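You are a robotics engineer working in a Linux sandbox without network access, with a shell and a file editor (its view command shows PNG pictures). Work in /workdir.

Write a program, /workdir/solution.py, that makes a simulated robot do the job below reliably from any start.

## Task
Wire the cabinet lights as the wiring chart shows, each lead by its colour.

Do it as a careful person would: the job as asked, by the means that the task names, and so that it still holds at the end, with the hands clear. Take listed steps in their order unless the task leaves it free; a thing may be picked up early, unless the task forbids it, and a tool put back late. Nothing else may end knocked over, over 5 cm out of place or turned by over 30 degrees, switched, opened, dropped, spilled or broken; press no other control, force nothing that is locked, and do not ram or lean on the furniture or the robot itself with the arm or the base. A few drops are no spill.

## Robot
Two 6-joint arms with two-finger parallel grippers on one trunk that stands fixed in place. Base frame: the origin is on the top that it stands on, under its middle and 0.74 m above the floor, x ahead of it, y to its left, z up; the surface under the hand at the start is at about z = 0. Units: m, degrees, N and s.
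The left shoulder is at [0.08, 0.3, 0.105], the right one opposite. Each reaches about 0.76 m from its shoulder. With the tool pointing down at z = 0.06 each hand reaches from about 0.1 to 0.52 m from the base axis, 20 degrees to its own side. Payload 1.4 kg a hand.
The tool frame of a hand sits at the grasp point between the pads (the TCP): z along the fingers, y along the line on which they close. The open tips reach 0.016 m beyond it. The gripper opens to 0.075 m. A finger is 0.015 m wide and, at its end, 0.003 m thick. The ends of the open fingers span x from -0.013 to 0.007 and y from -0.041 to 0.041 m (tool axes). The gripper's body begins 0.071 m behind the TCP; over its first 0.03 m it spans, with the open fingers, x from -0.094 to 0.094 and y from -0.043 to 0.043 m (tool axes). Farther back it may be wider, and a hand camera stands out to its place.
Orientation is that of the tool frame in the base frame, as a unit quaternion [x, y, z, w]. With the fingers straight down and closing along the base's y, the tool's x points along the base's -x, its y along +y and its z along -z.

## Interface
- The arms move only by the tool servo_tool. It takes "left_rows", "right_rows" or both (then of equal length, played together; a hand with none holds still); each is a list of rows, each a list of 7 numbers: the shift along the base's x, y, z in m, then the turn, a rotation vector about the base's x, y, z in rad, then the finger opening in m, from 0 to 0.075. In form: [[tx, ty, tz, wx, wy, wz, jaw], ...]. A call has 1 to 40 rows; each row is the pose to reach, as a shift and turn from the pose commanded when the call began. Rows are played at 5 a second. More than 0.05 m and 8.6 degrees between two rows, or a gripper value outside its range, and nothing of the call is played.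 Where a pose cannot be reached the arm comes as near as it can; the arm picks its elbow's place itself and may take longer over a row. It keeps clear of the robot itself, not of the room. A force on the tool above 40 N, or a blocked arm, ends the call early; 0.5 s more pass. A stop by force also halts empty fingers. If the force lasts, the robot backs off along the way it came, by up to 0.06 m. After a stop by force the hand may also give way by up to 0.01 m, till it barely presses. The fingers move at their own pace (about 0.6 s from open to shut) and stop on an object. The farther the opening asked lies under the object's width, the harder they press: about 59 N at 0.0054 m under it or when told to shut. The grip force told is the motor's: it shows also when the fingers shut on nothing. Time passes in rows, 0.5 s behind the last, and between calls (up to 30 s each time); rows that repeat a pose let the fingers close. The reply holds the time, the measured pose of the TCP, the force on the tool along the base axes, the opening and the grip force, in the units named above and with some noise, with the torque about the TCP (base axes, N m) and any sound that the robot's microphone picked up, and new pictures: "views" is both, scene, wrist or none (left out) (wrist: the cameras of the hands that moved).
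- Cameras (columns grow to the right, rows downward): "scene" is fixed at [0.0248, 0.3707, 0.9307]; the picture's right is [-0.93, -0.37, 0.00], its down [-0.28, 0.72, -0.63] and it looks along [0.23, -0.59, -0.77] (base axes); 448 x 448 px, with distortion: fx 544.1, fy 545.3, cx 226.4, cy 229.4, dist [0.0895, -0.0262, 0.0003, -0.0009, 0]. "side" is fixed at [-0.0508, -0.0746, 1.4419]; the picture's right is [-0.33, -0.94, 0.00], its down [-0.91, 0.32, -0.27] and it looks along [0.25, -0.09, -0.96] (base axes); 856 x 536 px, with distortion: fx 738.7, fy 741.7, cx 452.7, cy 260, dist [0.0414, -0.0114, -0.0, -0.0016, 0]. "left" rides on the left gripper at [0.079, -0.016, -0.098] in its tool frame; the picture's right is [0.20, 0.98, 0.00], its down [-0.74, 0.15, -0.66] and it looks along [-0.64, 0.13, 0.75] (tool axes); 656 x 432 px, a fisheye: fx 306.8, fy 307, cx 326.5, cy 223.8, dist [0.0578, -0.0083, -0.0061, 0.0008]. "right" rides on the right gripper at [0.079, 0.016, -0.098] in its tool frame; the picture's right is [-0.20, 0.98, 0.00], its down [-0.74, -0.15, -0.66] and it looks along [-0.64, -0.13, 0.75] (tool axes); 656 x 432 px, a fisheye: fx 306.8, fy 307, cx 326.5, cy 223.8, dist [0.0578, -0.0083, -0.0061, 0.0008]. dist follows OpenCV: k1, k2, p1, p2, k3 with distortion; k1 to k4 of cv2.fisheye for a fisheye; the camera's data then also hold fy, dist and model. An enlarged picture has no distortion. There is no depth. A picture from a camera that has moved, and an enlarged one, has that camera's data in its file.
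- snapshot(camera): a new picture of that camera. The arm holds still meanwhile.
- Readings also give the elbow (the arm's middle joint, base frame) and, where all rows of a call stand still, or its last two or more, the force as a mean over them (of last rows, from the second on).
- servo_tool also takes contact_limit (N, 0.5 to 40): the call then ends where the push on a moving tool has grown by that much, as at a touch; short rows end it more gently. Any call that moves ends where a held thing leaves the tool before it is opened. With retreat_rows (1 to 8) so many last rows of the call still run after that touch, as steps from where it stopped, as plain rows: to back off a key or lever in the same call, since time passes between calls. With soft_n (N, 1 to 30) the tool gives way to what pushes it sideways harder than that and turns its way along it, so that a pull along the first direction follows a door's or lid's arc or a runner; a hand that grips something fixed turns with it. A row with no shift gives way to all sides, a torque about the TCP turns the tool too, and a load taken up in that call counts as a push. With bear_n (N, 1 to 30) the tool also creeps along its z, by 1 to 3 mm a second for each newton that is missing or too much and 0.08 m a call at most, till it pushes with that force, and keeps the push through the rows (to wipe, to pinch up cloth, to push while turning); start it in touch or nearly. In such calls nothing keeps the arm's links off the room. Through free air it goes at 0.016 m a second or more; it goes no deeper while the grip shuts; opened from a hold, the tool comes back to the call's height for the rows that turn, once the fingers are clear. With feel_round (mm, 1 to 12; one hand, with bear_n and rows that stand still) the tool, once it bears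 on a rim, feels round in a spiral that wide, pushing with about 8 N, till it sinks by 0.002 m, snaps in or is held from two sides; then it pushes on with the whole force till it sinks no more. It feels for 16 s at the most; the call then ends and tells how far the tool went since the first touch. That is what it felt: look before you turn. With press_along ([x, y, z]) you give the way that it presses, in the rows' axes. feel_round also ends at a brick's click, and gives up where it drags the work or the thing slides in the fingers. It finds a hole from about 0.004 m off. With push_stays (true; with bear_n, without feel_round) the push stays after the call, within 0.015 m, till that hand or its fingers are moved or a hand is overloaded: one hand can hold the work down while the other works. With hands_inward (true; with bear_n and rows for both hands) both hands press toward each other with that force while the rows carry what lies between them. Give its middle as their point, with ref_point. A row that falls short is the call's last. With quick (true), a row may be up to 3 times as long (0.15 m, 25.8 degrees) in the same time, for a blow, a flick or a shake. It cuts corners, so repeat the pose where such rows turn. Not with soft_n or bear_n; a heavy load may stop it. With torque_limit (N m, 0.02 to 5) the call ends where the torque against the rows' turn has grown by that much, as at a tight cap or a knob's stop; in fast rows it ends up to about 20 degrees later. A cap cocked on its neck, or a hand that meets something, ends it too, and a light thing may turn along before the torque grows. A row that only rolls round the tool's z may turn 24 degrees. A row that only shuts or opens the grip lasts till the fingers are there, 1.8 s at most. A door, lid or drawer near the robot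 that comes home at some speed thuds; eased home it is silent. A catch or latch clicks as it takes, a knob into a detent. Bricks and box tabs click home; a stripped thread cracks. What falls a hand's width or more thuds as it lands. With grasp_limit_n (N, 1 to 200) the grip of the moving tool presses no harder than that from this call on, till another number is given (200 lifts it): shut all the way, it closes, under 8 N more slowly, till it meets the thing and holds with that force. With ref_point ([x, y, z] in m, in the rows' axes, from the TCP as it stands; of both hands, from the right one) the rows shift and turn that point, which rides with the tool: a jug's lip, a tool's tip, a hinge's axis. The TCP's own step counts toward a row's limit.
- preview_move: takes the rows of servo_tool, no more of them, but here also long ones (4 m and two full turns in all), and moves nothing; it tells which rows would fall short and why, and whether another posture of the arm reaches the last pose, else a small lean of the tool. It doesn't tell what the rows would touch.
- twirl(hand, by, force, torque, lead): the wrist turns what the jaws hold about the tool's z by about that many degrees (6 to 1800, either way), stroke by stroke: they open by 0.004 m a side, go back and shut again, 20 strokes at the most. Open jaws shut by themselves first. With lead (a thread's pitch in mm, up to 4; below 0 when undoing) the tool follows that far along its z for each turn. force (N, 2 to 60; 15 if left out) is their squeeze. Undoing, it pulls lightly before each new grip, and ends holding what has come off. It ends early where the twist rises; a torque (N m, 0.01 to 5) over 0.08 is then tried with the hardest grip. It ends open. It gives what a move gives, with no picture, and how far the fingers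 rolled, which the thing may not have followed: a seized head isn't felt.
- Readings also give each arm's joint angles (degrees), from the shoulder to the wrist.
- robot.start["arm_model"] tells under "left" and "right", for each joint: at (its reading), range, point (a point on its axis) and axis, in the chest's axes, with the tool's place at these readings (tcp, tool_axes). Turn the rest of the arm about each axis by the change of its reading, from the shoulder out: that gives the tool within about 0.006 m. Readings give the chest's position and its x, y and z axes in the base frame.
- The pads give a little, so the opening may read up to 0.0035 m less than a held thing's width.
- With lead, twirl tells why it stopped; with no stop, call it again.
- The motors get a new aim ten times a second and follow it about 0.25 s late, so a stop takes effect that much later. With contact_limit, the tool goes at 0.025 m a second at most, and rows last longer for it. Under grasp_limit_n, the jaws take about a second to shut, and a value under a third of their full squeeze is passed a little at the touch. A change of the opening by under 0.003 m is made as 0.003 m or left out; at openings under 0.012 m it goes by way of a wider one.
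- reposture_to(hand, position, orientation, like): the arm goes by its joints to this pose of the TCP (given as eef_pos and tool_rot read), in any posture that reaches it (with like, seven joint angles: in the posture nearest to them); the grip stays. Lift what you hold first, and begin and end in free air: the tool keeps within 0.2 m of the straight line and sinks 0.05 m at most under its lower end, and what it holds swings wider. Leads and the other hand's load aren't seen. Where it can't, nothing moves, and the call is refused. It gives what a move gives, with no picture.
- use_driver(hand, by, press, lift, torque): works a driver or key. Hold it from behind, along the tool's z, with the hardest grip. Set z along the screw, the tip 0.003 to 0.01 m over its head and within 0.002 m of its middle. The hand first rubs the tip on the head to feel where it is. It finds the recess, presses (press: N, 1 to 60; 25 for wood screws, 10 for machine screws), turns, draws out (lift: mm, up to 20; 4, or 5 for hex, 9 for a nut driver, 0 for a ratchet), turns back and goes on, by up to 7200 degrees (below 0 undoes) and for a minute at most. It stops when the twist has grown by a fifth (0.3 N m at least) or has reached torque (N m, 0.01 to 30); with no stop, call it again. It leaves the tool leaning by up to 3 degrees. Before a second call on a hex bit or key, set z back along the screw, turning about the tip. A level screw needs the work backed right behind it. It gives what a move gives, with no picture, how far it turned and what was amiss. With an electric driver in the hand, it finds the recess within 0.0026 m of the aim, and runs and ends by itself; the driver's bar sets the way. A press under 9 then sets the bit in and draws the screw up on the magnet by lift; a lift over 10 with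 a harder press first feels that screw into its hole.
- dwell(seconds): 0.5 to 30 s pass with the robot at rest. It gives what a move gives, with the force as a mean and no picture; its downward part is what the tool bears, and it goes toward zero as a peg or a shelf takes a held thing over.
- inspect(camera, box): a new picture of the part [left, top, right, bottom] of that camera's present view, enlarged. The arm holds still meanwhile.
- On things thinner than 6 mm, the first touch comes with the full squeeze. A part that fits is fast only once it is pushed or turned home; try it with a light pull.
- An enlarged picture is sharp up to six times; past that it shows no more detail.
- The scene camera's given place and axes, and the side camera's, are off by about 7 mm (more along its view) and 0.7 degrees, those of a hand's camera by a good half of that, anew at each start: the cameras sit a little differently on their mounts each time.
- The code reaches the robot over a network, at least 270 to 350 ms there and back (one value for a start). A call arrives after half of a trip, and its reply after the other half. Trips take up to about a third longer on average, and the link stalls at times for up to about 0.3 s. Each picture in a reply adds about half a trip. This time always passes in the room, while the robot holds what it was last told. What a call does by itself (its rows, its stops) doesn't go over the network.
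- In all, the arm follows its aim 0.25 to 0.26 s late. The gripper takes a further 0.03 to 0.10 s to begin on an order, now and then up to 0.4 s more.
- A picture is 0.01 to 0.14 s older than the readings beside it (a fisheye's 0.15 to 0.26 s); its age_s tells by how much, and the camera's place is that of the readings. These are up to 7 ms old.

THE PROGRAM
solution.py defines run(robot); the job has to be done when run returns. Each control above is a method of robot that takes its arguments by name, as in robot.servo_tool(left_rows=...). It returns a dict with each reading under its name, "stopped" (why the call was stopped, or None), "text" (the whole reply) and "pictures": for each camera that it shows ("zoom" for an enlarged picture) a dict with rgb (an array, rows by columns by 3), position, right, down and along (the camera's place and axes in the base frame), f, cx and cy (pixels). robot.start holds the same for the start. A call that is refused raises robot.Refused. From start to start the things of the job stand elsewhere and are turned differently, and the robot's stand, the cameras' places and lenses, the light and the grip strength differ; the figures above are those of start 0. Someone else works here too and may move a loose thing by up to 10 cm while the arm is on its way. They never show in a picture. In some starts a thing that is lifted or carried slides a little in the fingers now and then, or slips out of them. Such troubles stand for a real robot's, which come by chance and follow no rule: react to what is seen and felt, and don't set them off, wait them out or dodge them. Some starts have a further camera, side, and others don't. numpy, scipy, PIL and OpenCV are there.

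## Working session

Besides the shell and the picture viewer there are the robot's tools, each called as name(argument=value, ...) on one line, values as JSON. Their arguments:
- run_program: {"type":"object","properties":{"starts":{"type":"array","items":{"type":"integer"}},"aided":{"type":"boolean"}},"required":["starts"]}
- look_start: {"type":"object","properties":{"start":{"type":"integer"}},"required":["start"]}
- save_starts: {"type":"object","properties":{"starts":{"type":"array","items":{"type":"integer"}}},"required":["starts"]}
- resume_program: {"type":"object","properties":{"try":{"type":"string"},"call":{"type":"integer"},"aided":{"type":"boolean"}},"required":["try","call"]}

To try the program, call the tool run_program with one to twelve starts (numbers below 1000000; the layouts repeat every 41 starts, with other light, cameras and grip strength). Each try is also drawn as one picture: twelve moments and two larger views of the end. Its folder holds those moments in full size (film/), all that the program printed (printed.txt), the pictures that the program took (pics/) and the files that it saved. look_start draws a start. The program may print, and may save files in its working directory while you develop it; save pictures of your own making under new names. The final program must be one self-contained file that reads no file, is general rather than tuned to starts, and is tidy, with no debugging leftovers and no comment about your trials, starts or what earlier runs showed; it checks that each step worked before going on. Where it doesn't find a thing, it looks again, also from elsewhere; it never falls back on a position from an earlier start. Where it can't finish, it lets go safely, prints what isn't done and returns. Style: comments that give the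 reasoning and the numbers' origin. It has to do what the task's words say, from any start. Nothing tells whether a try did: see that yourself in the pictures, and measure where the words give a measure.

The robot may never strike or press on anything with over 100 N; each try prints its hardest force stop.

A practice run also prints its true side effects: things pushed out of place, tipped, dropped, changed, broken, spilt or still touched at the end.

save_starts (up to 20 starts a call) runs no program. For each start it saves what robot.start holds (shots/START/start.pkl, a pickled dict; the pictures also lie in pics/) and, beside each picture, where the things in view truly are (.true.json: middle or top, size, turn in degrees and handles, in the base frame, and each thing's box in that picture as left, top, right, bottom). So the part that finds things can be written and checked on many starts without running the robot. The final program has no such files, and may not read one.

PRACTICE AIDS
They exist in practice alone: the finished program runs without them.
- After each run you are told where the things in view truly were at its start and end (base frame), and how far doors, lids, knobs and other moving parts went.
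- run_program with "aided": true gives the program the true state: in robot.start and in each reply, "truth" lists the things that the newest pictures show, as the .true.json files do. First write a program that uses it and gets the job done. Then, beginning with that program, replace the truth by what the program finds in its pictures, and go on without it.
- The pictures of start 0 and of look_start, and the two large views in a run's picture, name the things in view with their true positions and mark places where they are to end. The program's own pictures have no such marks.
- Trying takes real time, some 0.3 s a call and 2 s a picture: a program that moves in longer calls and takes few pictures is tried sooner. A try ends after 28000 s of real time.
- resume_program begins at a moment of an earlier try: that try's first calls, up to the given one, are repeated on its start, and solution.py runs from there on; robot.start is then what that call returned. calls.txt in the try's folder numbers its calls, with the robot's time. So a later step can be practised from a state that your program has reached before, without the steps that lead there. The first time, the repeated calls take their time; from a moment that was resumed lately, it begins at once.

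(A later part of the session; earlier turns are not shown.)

View /workdir/runs/033_start1005/film.png

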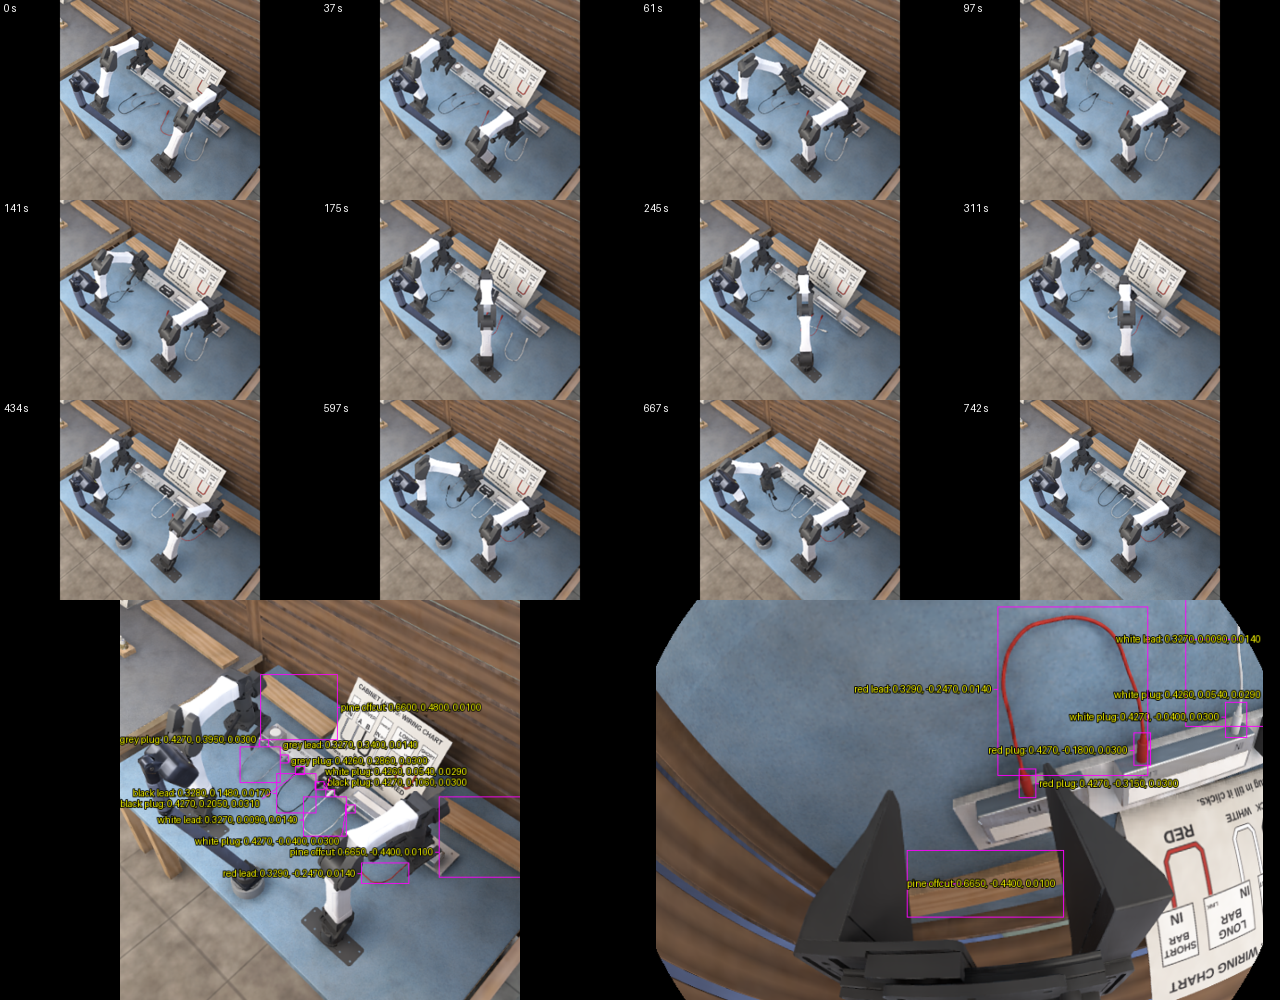

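run_program(starts=[1009,1010,1011,1012,1013,1014,1015,1016,1017])

```text
start 1009: the program ran to its end; ended at 688 s after 415 calls; force stops 0; side effects: none; picture: runs/034_start1009/film.png
truly, at the start (base frame, m): grey lead middle [0.261, 0.166, 0.002]; grey plug middle [0.371, 0.193, 0.006], turned -103.0 degrees; grey plug middle [0.349, 0.095, 0.006], turned -103.0 degrees; black lead middle [0.17, 0.172, 0.003]; black plug middle [0.255, 0.245, 0.006], turned -76.0 degrees; black plug middle [0.28, 0.148, 0.006], turned -75.0 degrees; white lead middle [0.305, -0.287, 0.002]; white plug middle [0.4, -0.226, 0.006], turned -84.0 degrees; white plug middle [0.411, -0.325, 0.006], turned -84.0 degrees; red lead middle [0.27, 0.029, 0.002]; red plug middle [0.382, 0.018, 0.006], turned -122.0 degrees; red plug middle [0.329, -0.067, 0.006], turned -122.0 degrees; pine offcut middle [0.665, -0.44, 0.01], turned -87.0 degrees; pine offcut middle [0.66, 0.48, 0.01], turned -92.0 degrees; wiring chart middle [0.677, 0.014, 0.133], turned -89.0 degrees
truly, at the end (base frame, m): grey lead middle [0.328, 0.335, 0.014]; grey plug middle [0.427, 0.395, 0.03], turned -90.0 degrees; grey plug middle [0.427, 0.285, 0.03], turned -89.0 degrees; black lead middle [0.341, 0.144, 0.024]; black plug middle [0.426, 0.106, 0.031], turned -89.0 degrees; black plug middle [0.427, 0.205, 0.03], turned -88.0 degrees; white lead middle [0.327, 0.006, 0.015]; white plug middle [0.427, 0.054, 0.03], turned -91.0 degrees; white plug middle [0.427, -0.04, 0.03], turned -90.0 degrees; red lead middle [0.329, -0.248, 0.015]; red plug middle [0.427, -0.18, 0.03], turned -91.0 degrees; red plug middle [0.427, -0.315, 0.03], turned -90.0 degrees; pine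 offcut middle [0.665, -0.44, 0.01], turned -87.0 degrees; pine offcut middle [0.66, 0.48, 0.01], turned -92.0 degrees
All four leads are wired as the chart shows.

start 1010: the program ran to its end; ended at 618 s after 394 calls; force stops 0; side effects: none; picture: runs/034_start1010/film.png
truly, at the start (base frame, m): grey lead middle [0.291, 0.051, 0.002]; grey plug middle [0.374, 0.127, 0.006], turned -74.0 degrees; grey plug middle [0.402, 0.031, 0.006], turned -74.0 degrees; black lead middle [0.254, 0.272, 0.002]; black plug middle [0.348, 0.334, 0.006], turned -83.0 degrees; black plug middle [0.36, 0.234, 0.006], turned -83.0 degrees; white lead middle [0.191, -0.259, 0.002]; white plug middle [0.257, -0.169, 0.006], turned -62.0 degrees; white plug middle [0.304, -0.257, 0.006], turned -62.0 degrees; red lead middle [0.29, -0.111, 0.002]; red plug middle [0.351, -0.025, 0.006], turned -55.0 degrees; red plug middle [0.408, -0.106, 0.006], turned -55.0 degrees; pine offcut middle [0.665, -0.44, 0.01], turned -87.0 degrees; pine offcut middle [0.66, 0.48, 0.01], turned -92.0 degrees; wiring chart middle [0.658, 0.03, 0.133], turned -85.0 degrees
truly, at the end (base frame, m): grey lead middle [0.327, 0.341, 0.014]; grey plug middle [0.427, 0.395, 0.03], turned -90.0 degrees; grey plug middle [0.427, 0.285, 0.03], turned -89.0 degrees; black lead middle [0.327, 0.153, 0.015]; black plug middle [0.427, 0.205, 0.03], turned -89.0 degrees; black plug middle [0.427, 0.106, 0.03], turned -90.0 degrees; white lead middle [0.327, 0.006, 0.015]; white plug middle [0.427, 0.054, 0.029], turned -89.0 degrees; white plug middle [0.427, -0.04, 0.03], turned -90.0 degrees; red lead middle [0.33, -0.238, 0.015]; red plug middle [0.427, -0.18, 0.031],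 turned -91.0 degrees; red plug middle [0.427, -0.315, 0.03], turned -90.0 degrees; pine offcut middle [0.665, -0.44, 0.01], turned -87.0 degrees; pine offcut middle [0.66, 0.48, 0.01], turned -92.0 degrees
All four leads are wired as the chart shows.

start 1011: the program ran to its end; ended at 697 s after 443 calls; force stops 0; side effects: none; picture: runs/034_start1011/film.png
truly, at the start (base frame, m): grey lead middle [0.289, -0.128, 0.002]; grey plug middle [0.401, -0.124, 0.006], turned -114.0 degrees; grey plug middle [0.36, -0.215, 0.006], turned -114.0 degrees; black lead middle [0.271, 0.013, 0.002]; black plug middle [0.382, 0.035, 0.006], turned -105.0 degrees; black plug middle [0.355, -0.061, 0.006], turned -105.0 degrees; white lead middle [0.271, -0.576, 0.002]; white plug middle [0.365, -0.514, 0.006], turned -83.0 degrees; white plug middle [0.377, -0.613, 0.006], turned -83.0 degrees; red lead middle [0.227, -0.341, 0.002]; red plug middle [0.334, -0.307, 0.006], turned -99.0 degrees; red plug middle [0.319, -0.406, 0.006], turned -99.0 degrees; wiring chart middle [0.661, -0.3, 0.133], turned -96.0 degrees; pine offcut middle [0.66, 0.18, 0.01], turned -92.0 degrees
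truly, at the end (base frame, m): grey lead middle [0.327, 0.041, 0.015]; grey plug middle [0.427, 0.095, 0.03], turned -89.0 degrees; grey plug middle [0.427, -0.015, 0.03], turned -90.0 degrees; black lead middle [0.327, -0.144, 0.015]; black plug middle [0.426, -0.094, 0.031], turned -92.0 degrees; black plug middle [0.426, -0.194, 0.03], turned -91.0 degrees; white lead middle [0.327, -0.293, 0.015]; white plug middle [0.427, -0.246, 0.03], turned -90.0 degrees; white plug middle [0.427, -0.34, 0.03], turned -89.0 degrees; red lead middle [0.329, -0.552, 0.014]; red plug middle [0.427, -0.48, 0.03], turned -90.0 degrees; red plug middle [0.426, -0.615, 0.03], turned -90.0 degrees; wiring chart middle [0.661, -0.3, 0.133], turned -96.0 degrees; pine offcut middle [0.66, 0.18, 0.01], turned -92.0 degrees
Setback: the grey plug has moved in the fingers.
All four leads are wired as the chart shows.

start 1012: the program ran to its end; ended at 781 s after 472 calls; force stops 0; side effects: none; picture: runs/034_start1012/film.png
truly, at the start (base frame, m): grey lead middle [0.272, 0.19, 0.004]; grey plug middle [0.379, 0.232, 0.006], turned -94.0 degrees; grey plug middle [0.368, 0.132, 0.006], turned -95.0 degrees; black lead middle [0.226, 0.288, 0.002]; black plug middle [0.291, 0.38, 0.006], turned -61.0 degrees; black plug middle [0.339, 0.293, 0.006], turned -61.0 degrees; white lead middle [0.159, -0.149, 0.002]; white plug middle [0.272, -0.158, 0.006], turned -121.0 degrees; white plug middle [0.22, -0.244, 0.006], turned -121.0 degrees; red lead middle [0.296, 0.1, 0.002]; red plug middle [0.408, 0.086, 0.006], turned -124.0 degrees; red plug middle [0.352, 0.003, 0.006], turned -124.0 degrees; pine offcut middle [0.665, -0.44, 0.01], turned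 -87.0 degrees; pine offcut middle [0.66, 0.48, 0.01], turned -92.0 degrees; wiring chart middle [0.656, 0.022, 0.133], turned -86.0 degrees
truly, at the end (base frame, m): grey lead middle [0.328, 0.338, 0.015]; grey plug middle [0.427, 0.395, 0.03], turned -90.0 degrees; grey plug middle [0.427, 0.285, 0.03], turned -89.0 degrees; black lead middle [0.327, 0.155, 0.015]; black plug middle [0.427, 0.205, 0.03], turned -90.0 degrees; black plug middle [0.427, 0.106, 0.03], turned -89.0 degrees; white lead middle [0.327, 0.006, 0.016]; white plug middle [0.426, 0.054, 0.031], turned -89.0 degrees; white plug middle [0.427, -0.04, 0.03], turned -89.0 degrees; red lead middle [0.329, -0.248, 0.014]; red plug middle [0.427, -0.18, 0.03], turned -90.0 degrees; red plug middle [0.427, -0.315, 0.03], turned -90.0 degrees; pine offcut middle [0.665, -0.44, 0.01], turned -87.0 degrees; pine offcut middle [0.66, 0.48, 0.01], turned -92.0 degrees
All four leads are wired as the chart shows.

start 1013: the program ran to its end; ended at 796 s after 503 calls; force stops 0; side effects: none; picture: runs/034_start1013/film.png
truly, at the start (base frame, m): grey lead middle [0.244, 0.11, 0.002]; grey plug middle [0.351, 0.146, 0.006], turned -98.0 degrees; grey plug middle [0.337, 0.047, 0.006], turned -98.0 degrees; black lead middle [0.275, 0.341, 0.002]; black plug middle [0.38, 0.382, 0.006], turned -95.0 degrees; black plug middle [0.372, 0.283, 0.006], turned -95.0 degrees; white lead middle [0.29, -0.214, 0.002]; white plug middle [0.401, -0.196, 0.006], turned -107.0 degrees; white plug middle [0.372, -0.291, 0.006], turned -107.0 degrees; red lead middle [0.208, -0.008, 0.002]; red plug middle [0.32, 0.001, 0.006], turned -112.0 degrees; red plug middle [0.283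, -0.092, 0.006], turned -112.0 degrees; pine offcut middle [0.665, -0.44, 0.01], turned -87.0 degrees; pine offcut middle [0.66, 0.48, 0.01], turned -92.0 degrees; wiring chart middle [0.676, 0.014, 0.133], turned -91.0 degrees
truly, at the end (base frame, m): grey lead middle [0.327, 0.34, 0.015]; grey plug middle [0.427, 0.395, 0.03], turned -90.0 degrees; grey plug middle [0.427, 0.285, 0.03], turned -89.0 degrees; black lead middle [0.327, 0.152, 0.015]; black plug middle [0.427, 0.205, 0.031], turned -89.0 degrees; black plug middle [0.427, 0.106, 0.03], turned -89.0 degrees; white lead middle [0.327, 0.009, 0.015]; white plug middle [0.427, 0.054, 0.03], turned -90.0 degrees; white plug middle [0.427, -0.04, 0.03], turned -90.0 degrees; red lead middle [0.329, -0.248, 0.015]; red plug middle [0.427, -0.18, 0.03], turned -90.0 degrees; red plug middle [0.427, -0.315, 0.03], turned -90.0 degrees; pine offcut middle [0.665, -0.44, 0.01], turned -87.0 degrees; pine offcut middle [0.66, 0.48, 0.01], turned -92.0 degrees
All four leads are wired as the chart shows.

start 1014: the program ran to its end; ended at 800 s after 484 calls; force stops 0; side effects: none; picture: runs/034_start1014/film.png
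truly, at the start (base frame, m): grey lead middle [0.252, -0.309, 0.002]; grey plug middle [0.343, -0.243, 0.006], turned -80.0 degrees; grey plug middle [0.359, -0.341, 0.006], turned -80.0 degrees; black lead middle [0.296, 0.072, 0.002]; black plug middle [0.408, 0.063, 0.006], turned -121.0 degrees; black plug middle [0.357, -0.023, 0.006], turned -121.0 degrees; white lead middle [0.222, -0.66, 0.002]; white plug middle [0.3, -0.579, 0.006], turned -70.0 degrees; white plug middle [0.334, -0.672, 0.006], turned -70.0 degrees; red lead middle [0.295, -0.417, 0.002]; red plug middle [0.407, -0.429, 0.006], turned -123.0 degrees; red plug middle [0.353, -0.513, 0.006], turned -123.0 degrees; wiring chart middle [0.659, -0.325, 0.133], turned -85.0 degrees; pine offcut middle [0.66, 0.13, 0.01], turned -92.0 degrees
truly, at the end (base frame, m): grey lead middle [0.327, -0.008, 0.014]; grey plug middle [0.427, 0.045, 0.03], turned -90.0 degrees; grey plug middle [0.427, -0.065, 0.03], turned -90.0 degrees; black lead middle [0.328, -0.199, 0.015]; black plug middle [0.426, -0.145, 0.031], turned -91.0 degrees; black plug middle [0.427, -0.244, 0.03], turned -90.0 degrees; white lead middle [0.327, -0.345, 0.016]; white plug middle [0.427, -0.296, 0.03], turned -90.0 degrees; white plug middle [0.427, -0.39, 0.031], turned -90.0 degrees; red lead middle [0.329, -0.6, 0.014]; red plug middle [0.427, -0.53, 0.03], turned -90.0 degrees; red plug middle [0.427, -0.665, 0.03], turned -89.0 degrees; wiring chart middle [0.659, -0.325, 0.133], turned -85.0 degrees
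Setback: the grey plug has moved in the fingers.
Setback: the red plug has moved in the fingers.
All four leads are wired as the chart shows.

start 1015: the program ran to its end; ended at 733 s after 448 calls; force stops 0; side effects: none; picture: runs/034_start1015/film.png
truly, at the start (base frame, m): grey lead middle [0.24, 0.126, 0.002]; grey plug middle [0.346, 0.165, 0.006], turned -96.0 degrees; grey plug middle [0.335, 0.065, 0.006], turned -96.0 degrees; black lead middle [0.302, 0.345, 0.002]; black plug middle [0.391, 0.414, 0.006], turned -79.0 degrees; black plug middle [0.411, 0.316, 0.006], turned -79.0 degrees; white lead middle [0.251, -0.298, 0.002]; white plug middle [0.35, -0.244, 0.006], turned -88.0 degrees; white plug middle [0.354, -0.344, 0.006], turned -88.0 degrees; red lead middle [0.283, -0.085, 0.002]; red plug middle [0.351, 0.005, 0.006], turned -63.0 degrees; red plug middle [0.396, -0.084, 0.006], turned -63.0 degrees; pine offcut middle [0.665, -0.44, 0.01], turned -87.0 degrees; pine offcut middle [0.66, 0.48, 0.01], turned -92.0 degrees; wiring chart middle [0.651, 0.011, 0.133], turned -89.0 degrees
truly, at the end (base frame, m): grey lead middle [0.327, 0.34, 0.015]; grey plug middle [0.427, 0.395, 0.031], turned -90.0 degrees; grey plug middle [0.427, 0.285, 0.03], turned -89.0 degrees; black lead middle [0.327, 0.152, 0.015]; black plug middle [0.427, 0.205, 0.03], turned -90.0 degrees; black plug middle [0.427, 0.106, 0.03], turned -89.0 degrees; white lead middle [0.327, 0.009, 0.014]; white plug middle [0.427, 0.054, 0.03], turned -90.0 degrees; white plug middle [0.427, -0.04, 0.03], turned -91.0 degrees; red lead middle [0.329, -0.249, 0.014]; red plug middle [0.427, -0.18, 0.03], turned -91.0 degrees;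 red plug middle [0.427, -0.315, 0.03], turned -90.0 degrees; pine offcut middle [0.665, -0.44, 0.01], turned -87.0 degrees; pine offcut middle [0.66, 0.48, 0.01], turned -92.0 degrees
All four leads are wired as the chart shows.

start 1016: the program ran to its end; ended at 672 s after 409 calls; force stops 0; side effects: none; picture: runs/034_start1016/film.png
truly, at the start (base frame, m): grey lead middle [0.243, -0.119, 0.002]; grey plug middle [0.354, -0.104, 0.006], turned -108.0 degrees; grey plug middle [0.323, -0.198, 0.006], turned -108.0 degrees; black lead middle [0.28, 0.03, 0.002]; black plug middle [0.392, 0.041, 0.006], turned -111.0 degrees; black plug middle [0.357, -0.053, 0.006], turned -111.0 degrees; white lead middle [0.248, -0.551, 0.002]; white plug middle [0.333, -0.477, 0.006], turned -75.0 degrees; white plug middle [0.358, -0.574, 0.006], turned -75.0 degrees; red lead middle [0.259, -0.429, 0.002]; red plug middle [0.326, -0.338, 0.006], turned -62.0 degrees; red plug middle [0.372, -0.427, 0.006], turned -62.0 degrees; wiring chart middle [0.648, -0.267, 0.133], turned -92.0 degrees; pine offcut middle [0.66, 0.18, 0.01], turned -92.0 degrees
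truly, at the end (base frame, m): grey lead middle [0.327, 0.042, 0.014]; grey plug middle [0.427, 0.095, 0.03], turned -90.0 degrees; grey plug middle [0.427, -0.015, 0.03], turned -91.0 degrees; black lead middle [0.328, -0.147, 0.014]; black plug middle [0.427, -0.095, 0.031], turned -91.0 degrees; black plug middle [0.427, -0.194, 0.03], turned -91.0 degrees; white lead middle [0.327, -0.292, 0.015]; white plug middle [0.427, -0.246, 0.03], turned -90.0 degrees; white plug middle [0.427, -0.34, 0.03], turned -89.0 degrees; red lead middle [0.329, -0.55, 0.014]; red plug middle [0.427, -0.48, 0.03], turned -90.0 degrees; red plug middle [0.427, -0.615, 0.03], turned -89.0 degrees; wiring chart middle [0.648, -0.267, 0.133], turned -92.0 degrees; pine offcut middle [0.66, 0.18, 0.01], turned -92.0 degrees
All four leads are wired as the chart shows.

start 1017: the program ran to its end; ended at 822 s after 487 calls; force stops 0; side effects: none; picture: runs/034_start1017/film.png
truly, at the start (base frame, m): grey lead middle [0.23, 0.081, 0.004]; grey plug middle [0.329, 0.127, 0.007], turned -89.0 degrees; grey plug middle [0.333, 0.038, 0.006], turned -89.0 degrees; black lead middle [0.302, 0.303, 0.002]; black plug middle [0.363, 0.397, 0.006], turned -59.0 degrees; black plug middle [0.414, 0.311, 0.006], turned -59.0 degrees; white lead middle [0.277, -0.215, 0.002]; white plug middle [0.389, -0.225, 0.006], turned -121.0 degrees; white plug middle [0.338, -0.31, 0.006], turned -121.0 degrees; red lead middle [0.272, 0.08, 0.003]; red plug middle [0.384, 0.084, 0.006], turned -115.0 degrees; red plug middle [0.343, -0.009, 0.006], turned -115.0 degrees; pine offcut middle [0.665, -0.44, 0.01], turned -87.0 degrees; pine offcut middle [0.66, 0.48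, 0.01], turned -92.0 degrees; wiring chart middle [0.667, 0.013, 0.133], turned -92.0 degrees
truly, at the end (base frame, m): grey lead middle [0.329, 0.33, 0.016]; grey plug middle [0.427, 0.395, 0.03], turned -89.0 degrees; grey plug middle [0.426, 0.285, 0.031], turned -89.0 degrees; black lead middle [0.327, 0.152, 0.015]; black plug middle [0.427, 0.205, 0.03], turned -89.0 degrees; black plug middle [0.427, 0.106, 0.03], turned -89.0 degrees; white lead middle [0.327, 0.009, 0.015]; white plug middle [0.427, 0.054, 0.03], turned -91.0 degrees; white plug middle [0.427, -0.04, 0.031], turned -91.0 degrees; red lead middle [0.33, -0.251, 0.021]; red plug middle [0.427, -0.315, 0.03], turned 90.0 degrees; red plug middle [0.427, -0.18, 0.03], turned 89.0 degrees; pine offcut middle [0.665, -0.44, 0.01], turned -87.0 degrees; pine offcut middle [0.66, 0.48, 0.01], turned -92.0 degrees
All four leads are wired as the chart shows.
```

```bash
cd /workdir && md5sum solution.py && python3 -m py_compile solution.py && echo compiled && grep -nE "open\(|pickle|truth|np\.load|imread|imwrite" solution.py | head; ls runs | tail -20; for d in runs/03[2-4]_start10*; do echo "== $d"; tail -n 12 $d/printed.txt; done
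```

```text
344bc47b00f9cf53db66d0db426ab865  solution.py
compiled
032_start98
032_start99
033_start1000
033_start1001
033_start1002
033_start1003
033_start1004
033_start1005
033_start1006
033_start1007
033_start1008
034_start1009
034_start1010
034_start1011
034_start1012
034_start1013
034_start1014
034_start1015
034_start1016
034_start1017
== runs/032_start107
done 8 calls 455 setbacks 0
real 1810 cpu 46 MB 333
== runs/032_start109
done 8 calls 472 setbacks 1
real 1942 cpu 53 MB 332
== runs/033_start1000
Setback: the fingers did not shut on what they should.
All four leads are wired as the chart shows.
== runs/033_start1001
Setback: the white plug is not between the fingers.
Setback: the white plug has moved in the fingers.
All four leads are wired as the chart shows.
== runs/033_start1002
Setback: the fingers did not shut on what they should.
Setback: the fingers did not shut on what they should.
All four leads are wired as the chart shows.
== runs/033_start1003
All four leads are wired as the chart shows.
== runs/033_start1004
All four leads are wired as the chart shows.
== runs/033_start1005
Setback: the left arm did not get there.
Setback: the black plug is not between the fingers.
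Setback: the black plug has moved in the fingers.
All four leads are wired as the chart shows.
== runs/033_start1006
All four leads are wired as the chart shows.
== runs/033_start1007
All four leads are wired as the chart shows.
== runs/033_start1008
All four leads are wired as the chart shows.
== runs/034_start1009
All four leads are wired as the chart shows.
== runs/034_start1010
All four leads are wired as the chart shows.
== runs/034_start1011
Setback: the grey plug has moved in the fingers.
All four leads are wired as the chart shows.
== runs/034_start1012
All four leads are wired as the chart shows.
== runs/034_start1013
All four leads are wired as the chart shows.
== runs/034_start1014
Setback: the grey plug has moved in the fingers.
Setback: the red plug has moved in the fingers.
All four leads are wired as the chart shows.
== runs/034_start1015
All four leads are wired as the chart shows.
== runs/034_start1016
All four leads are wired as the chart shows.
== runs/034_start1017
All four leads are wired as the chart shows.
```

View /workdir/runs/034_start1017/film.png

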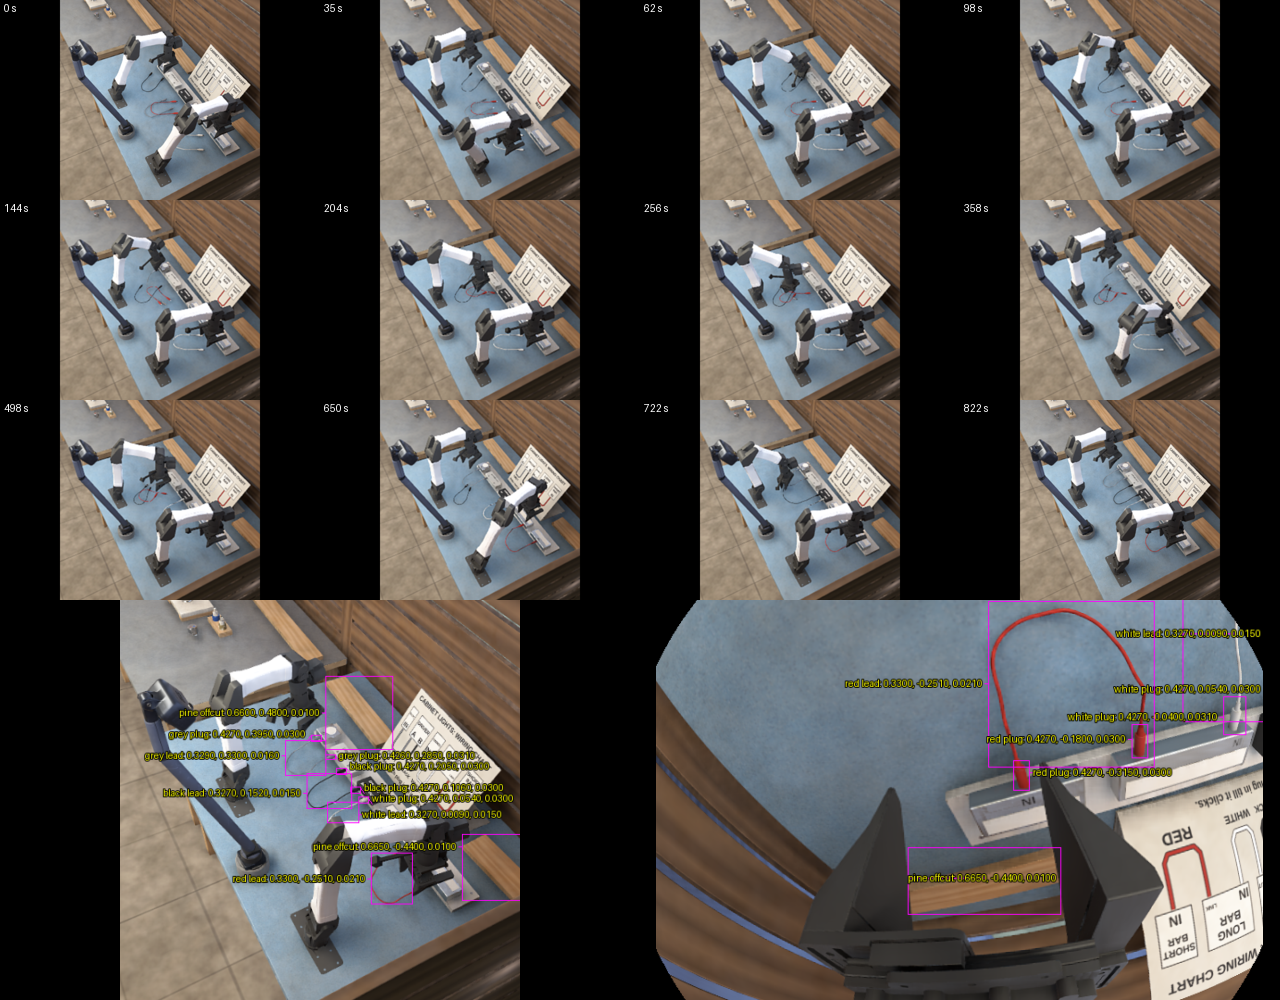

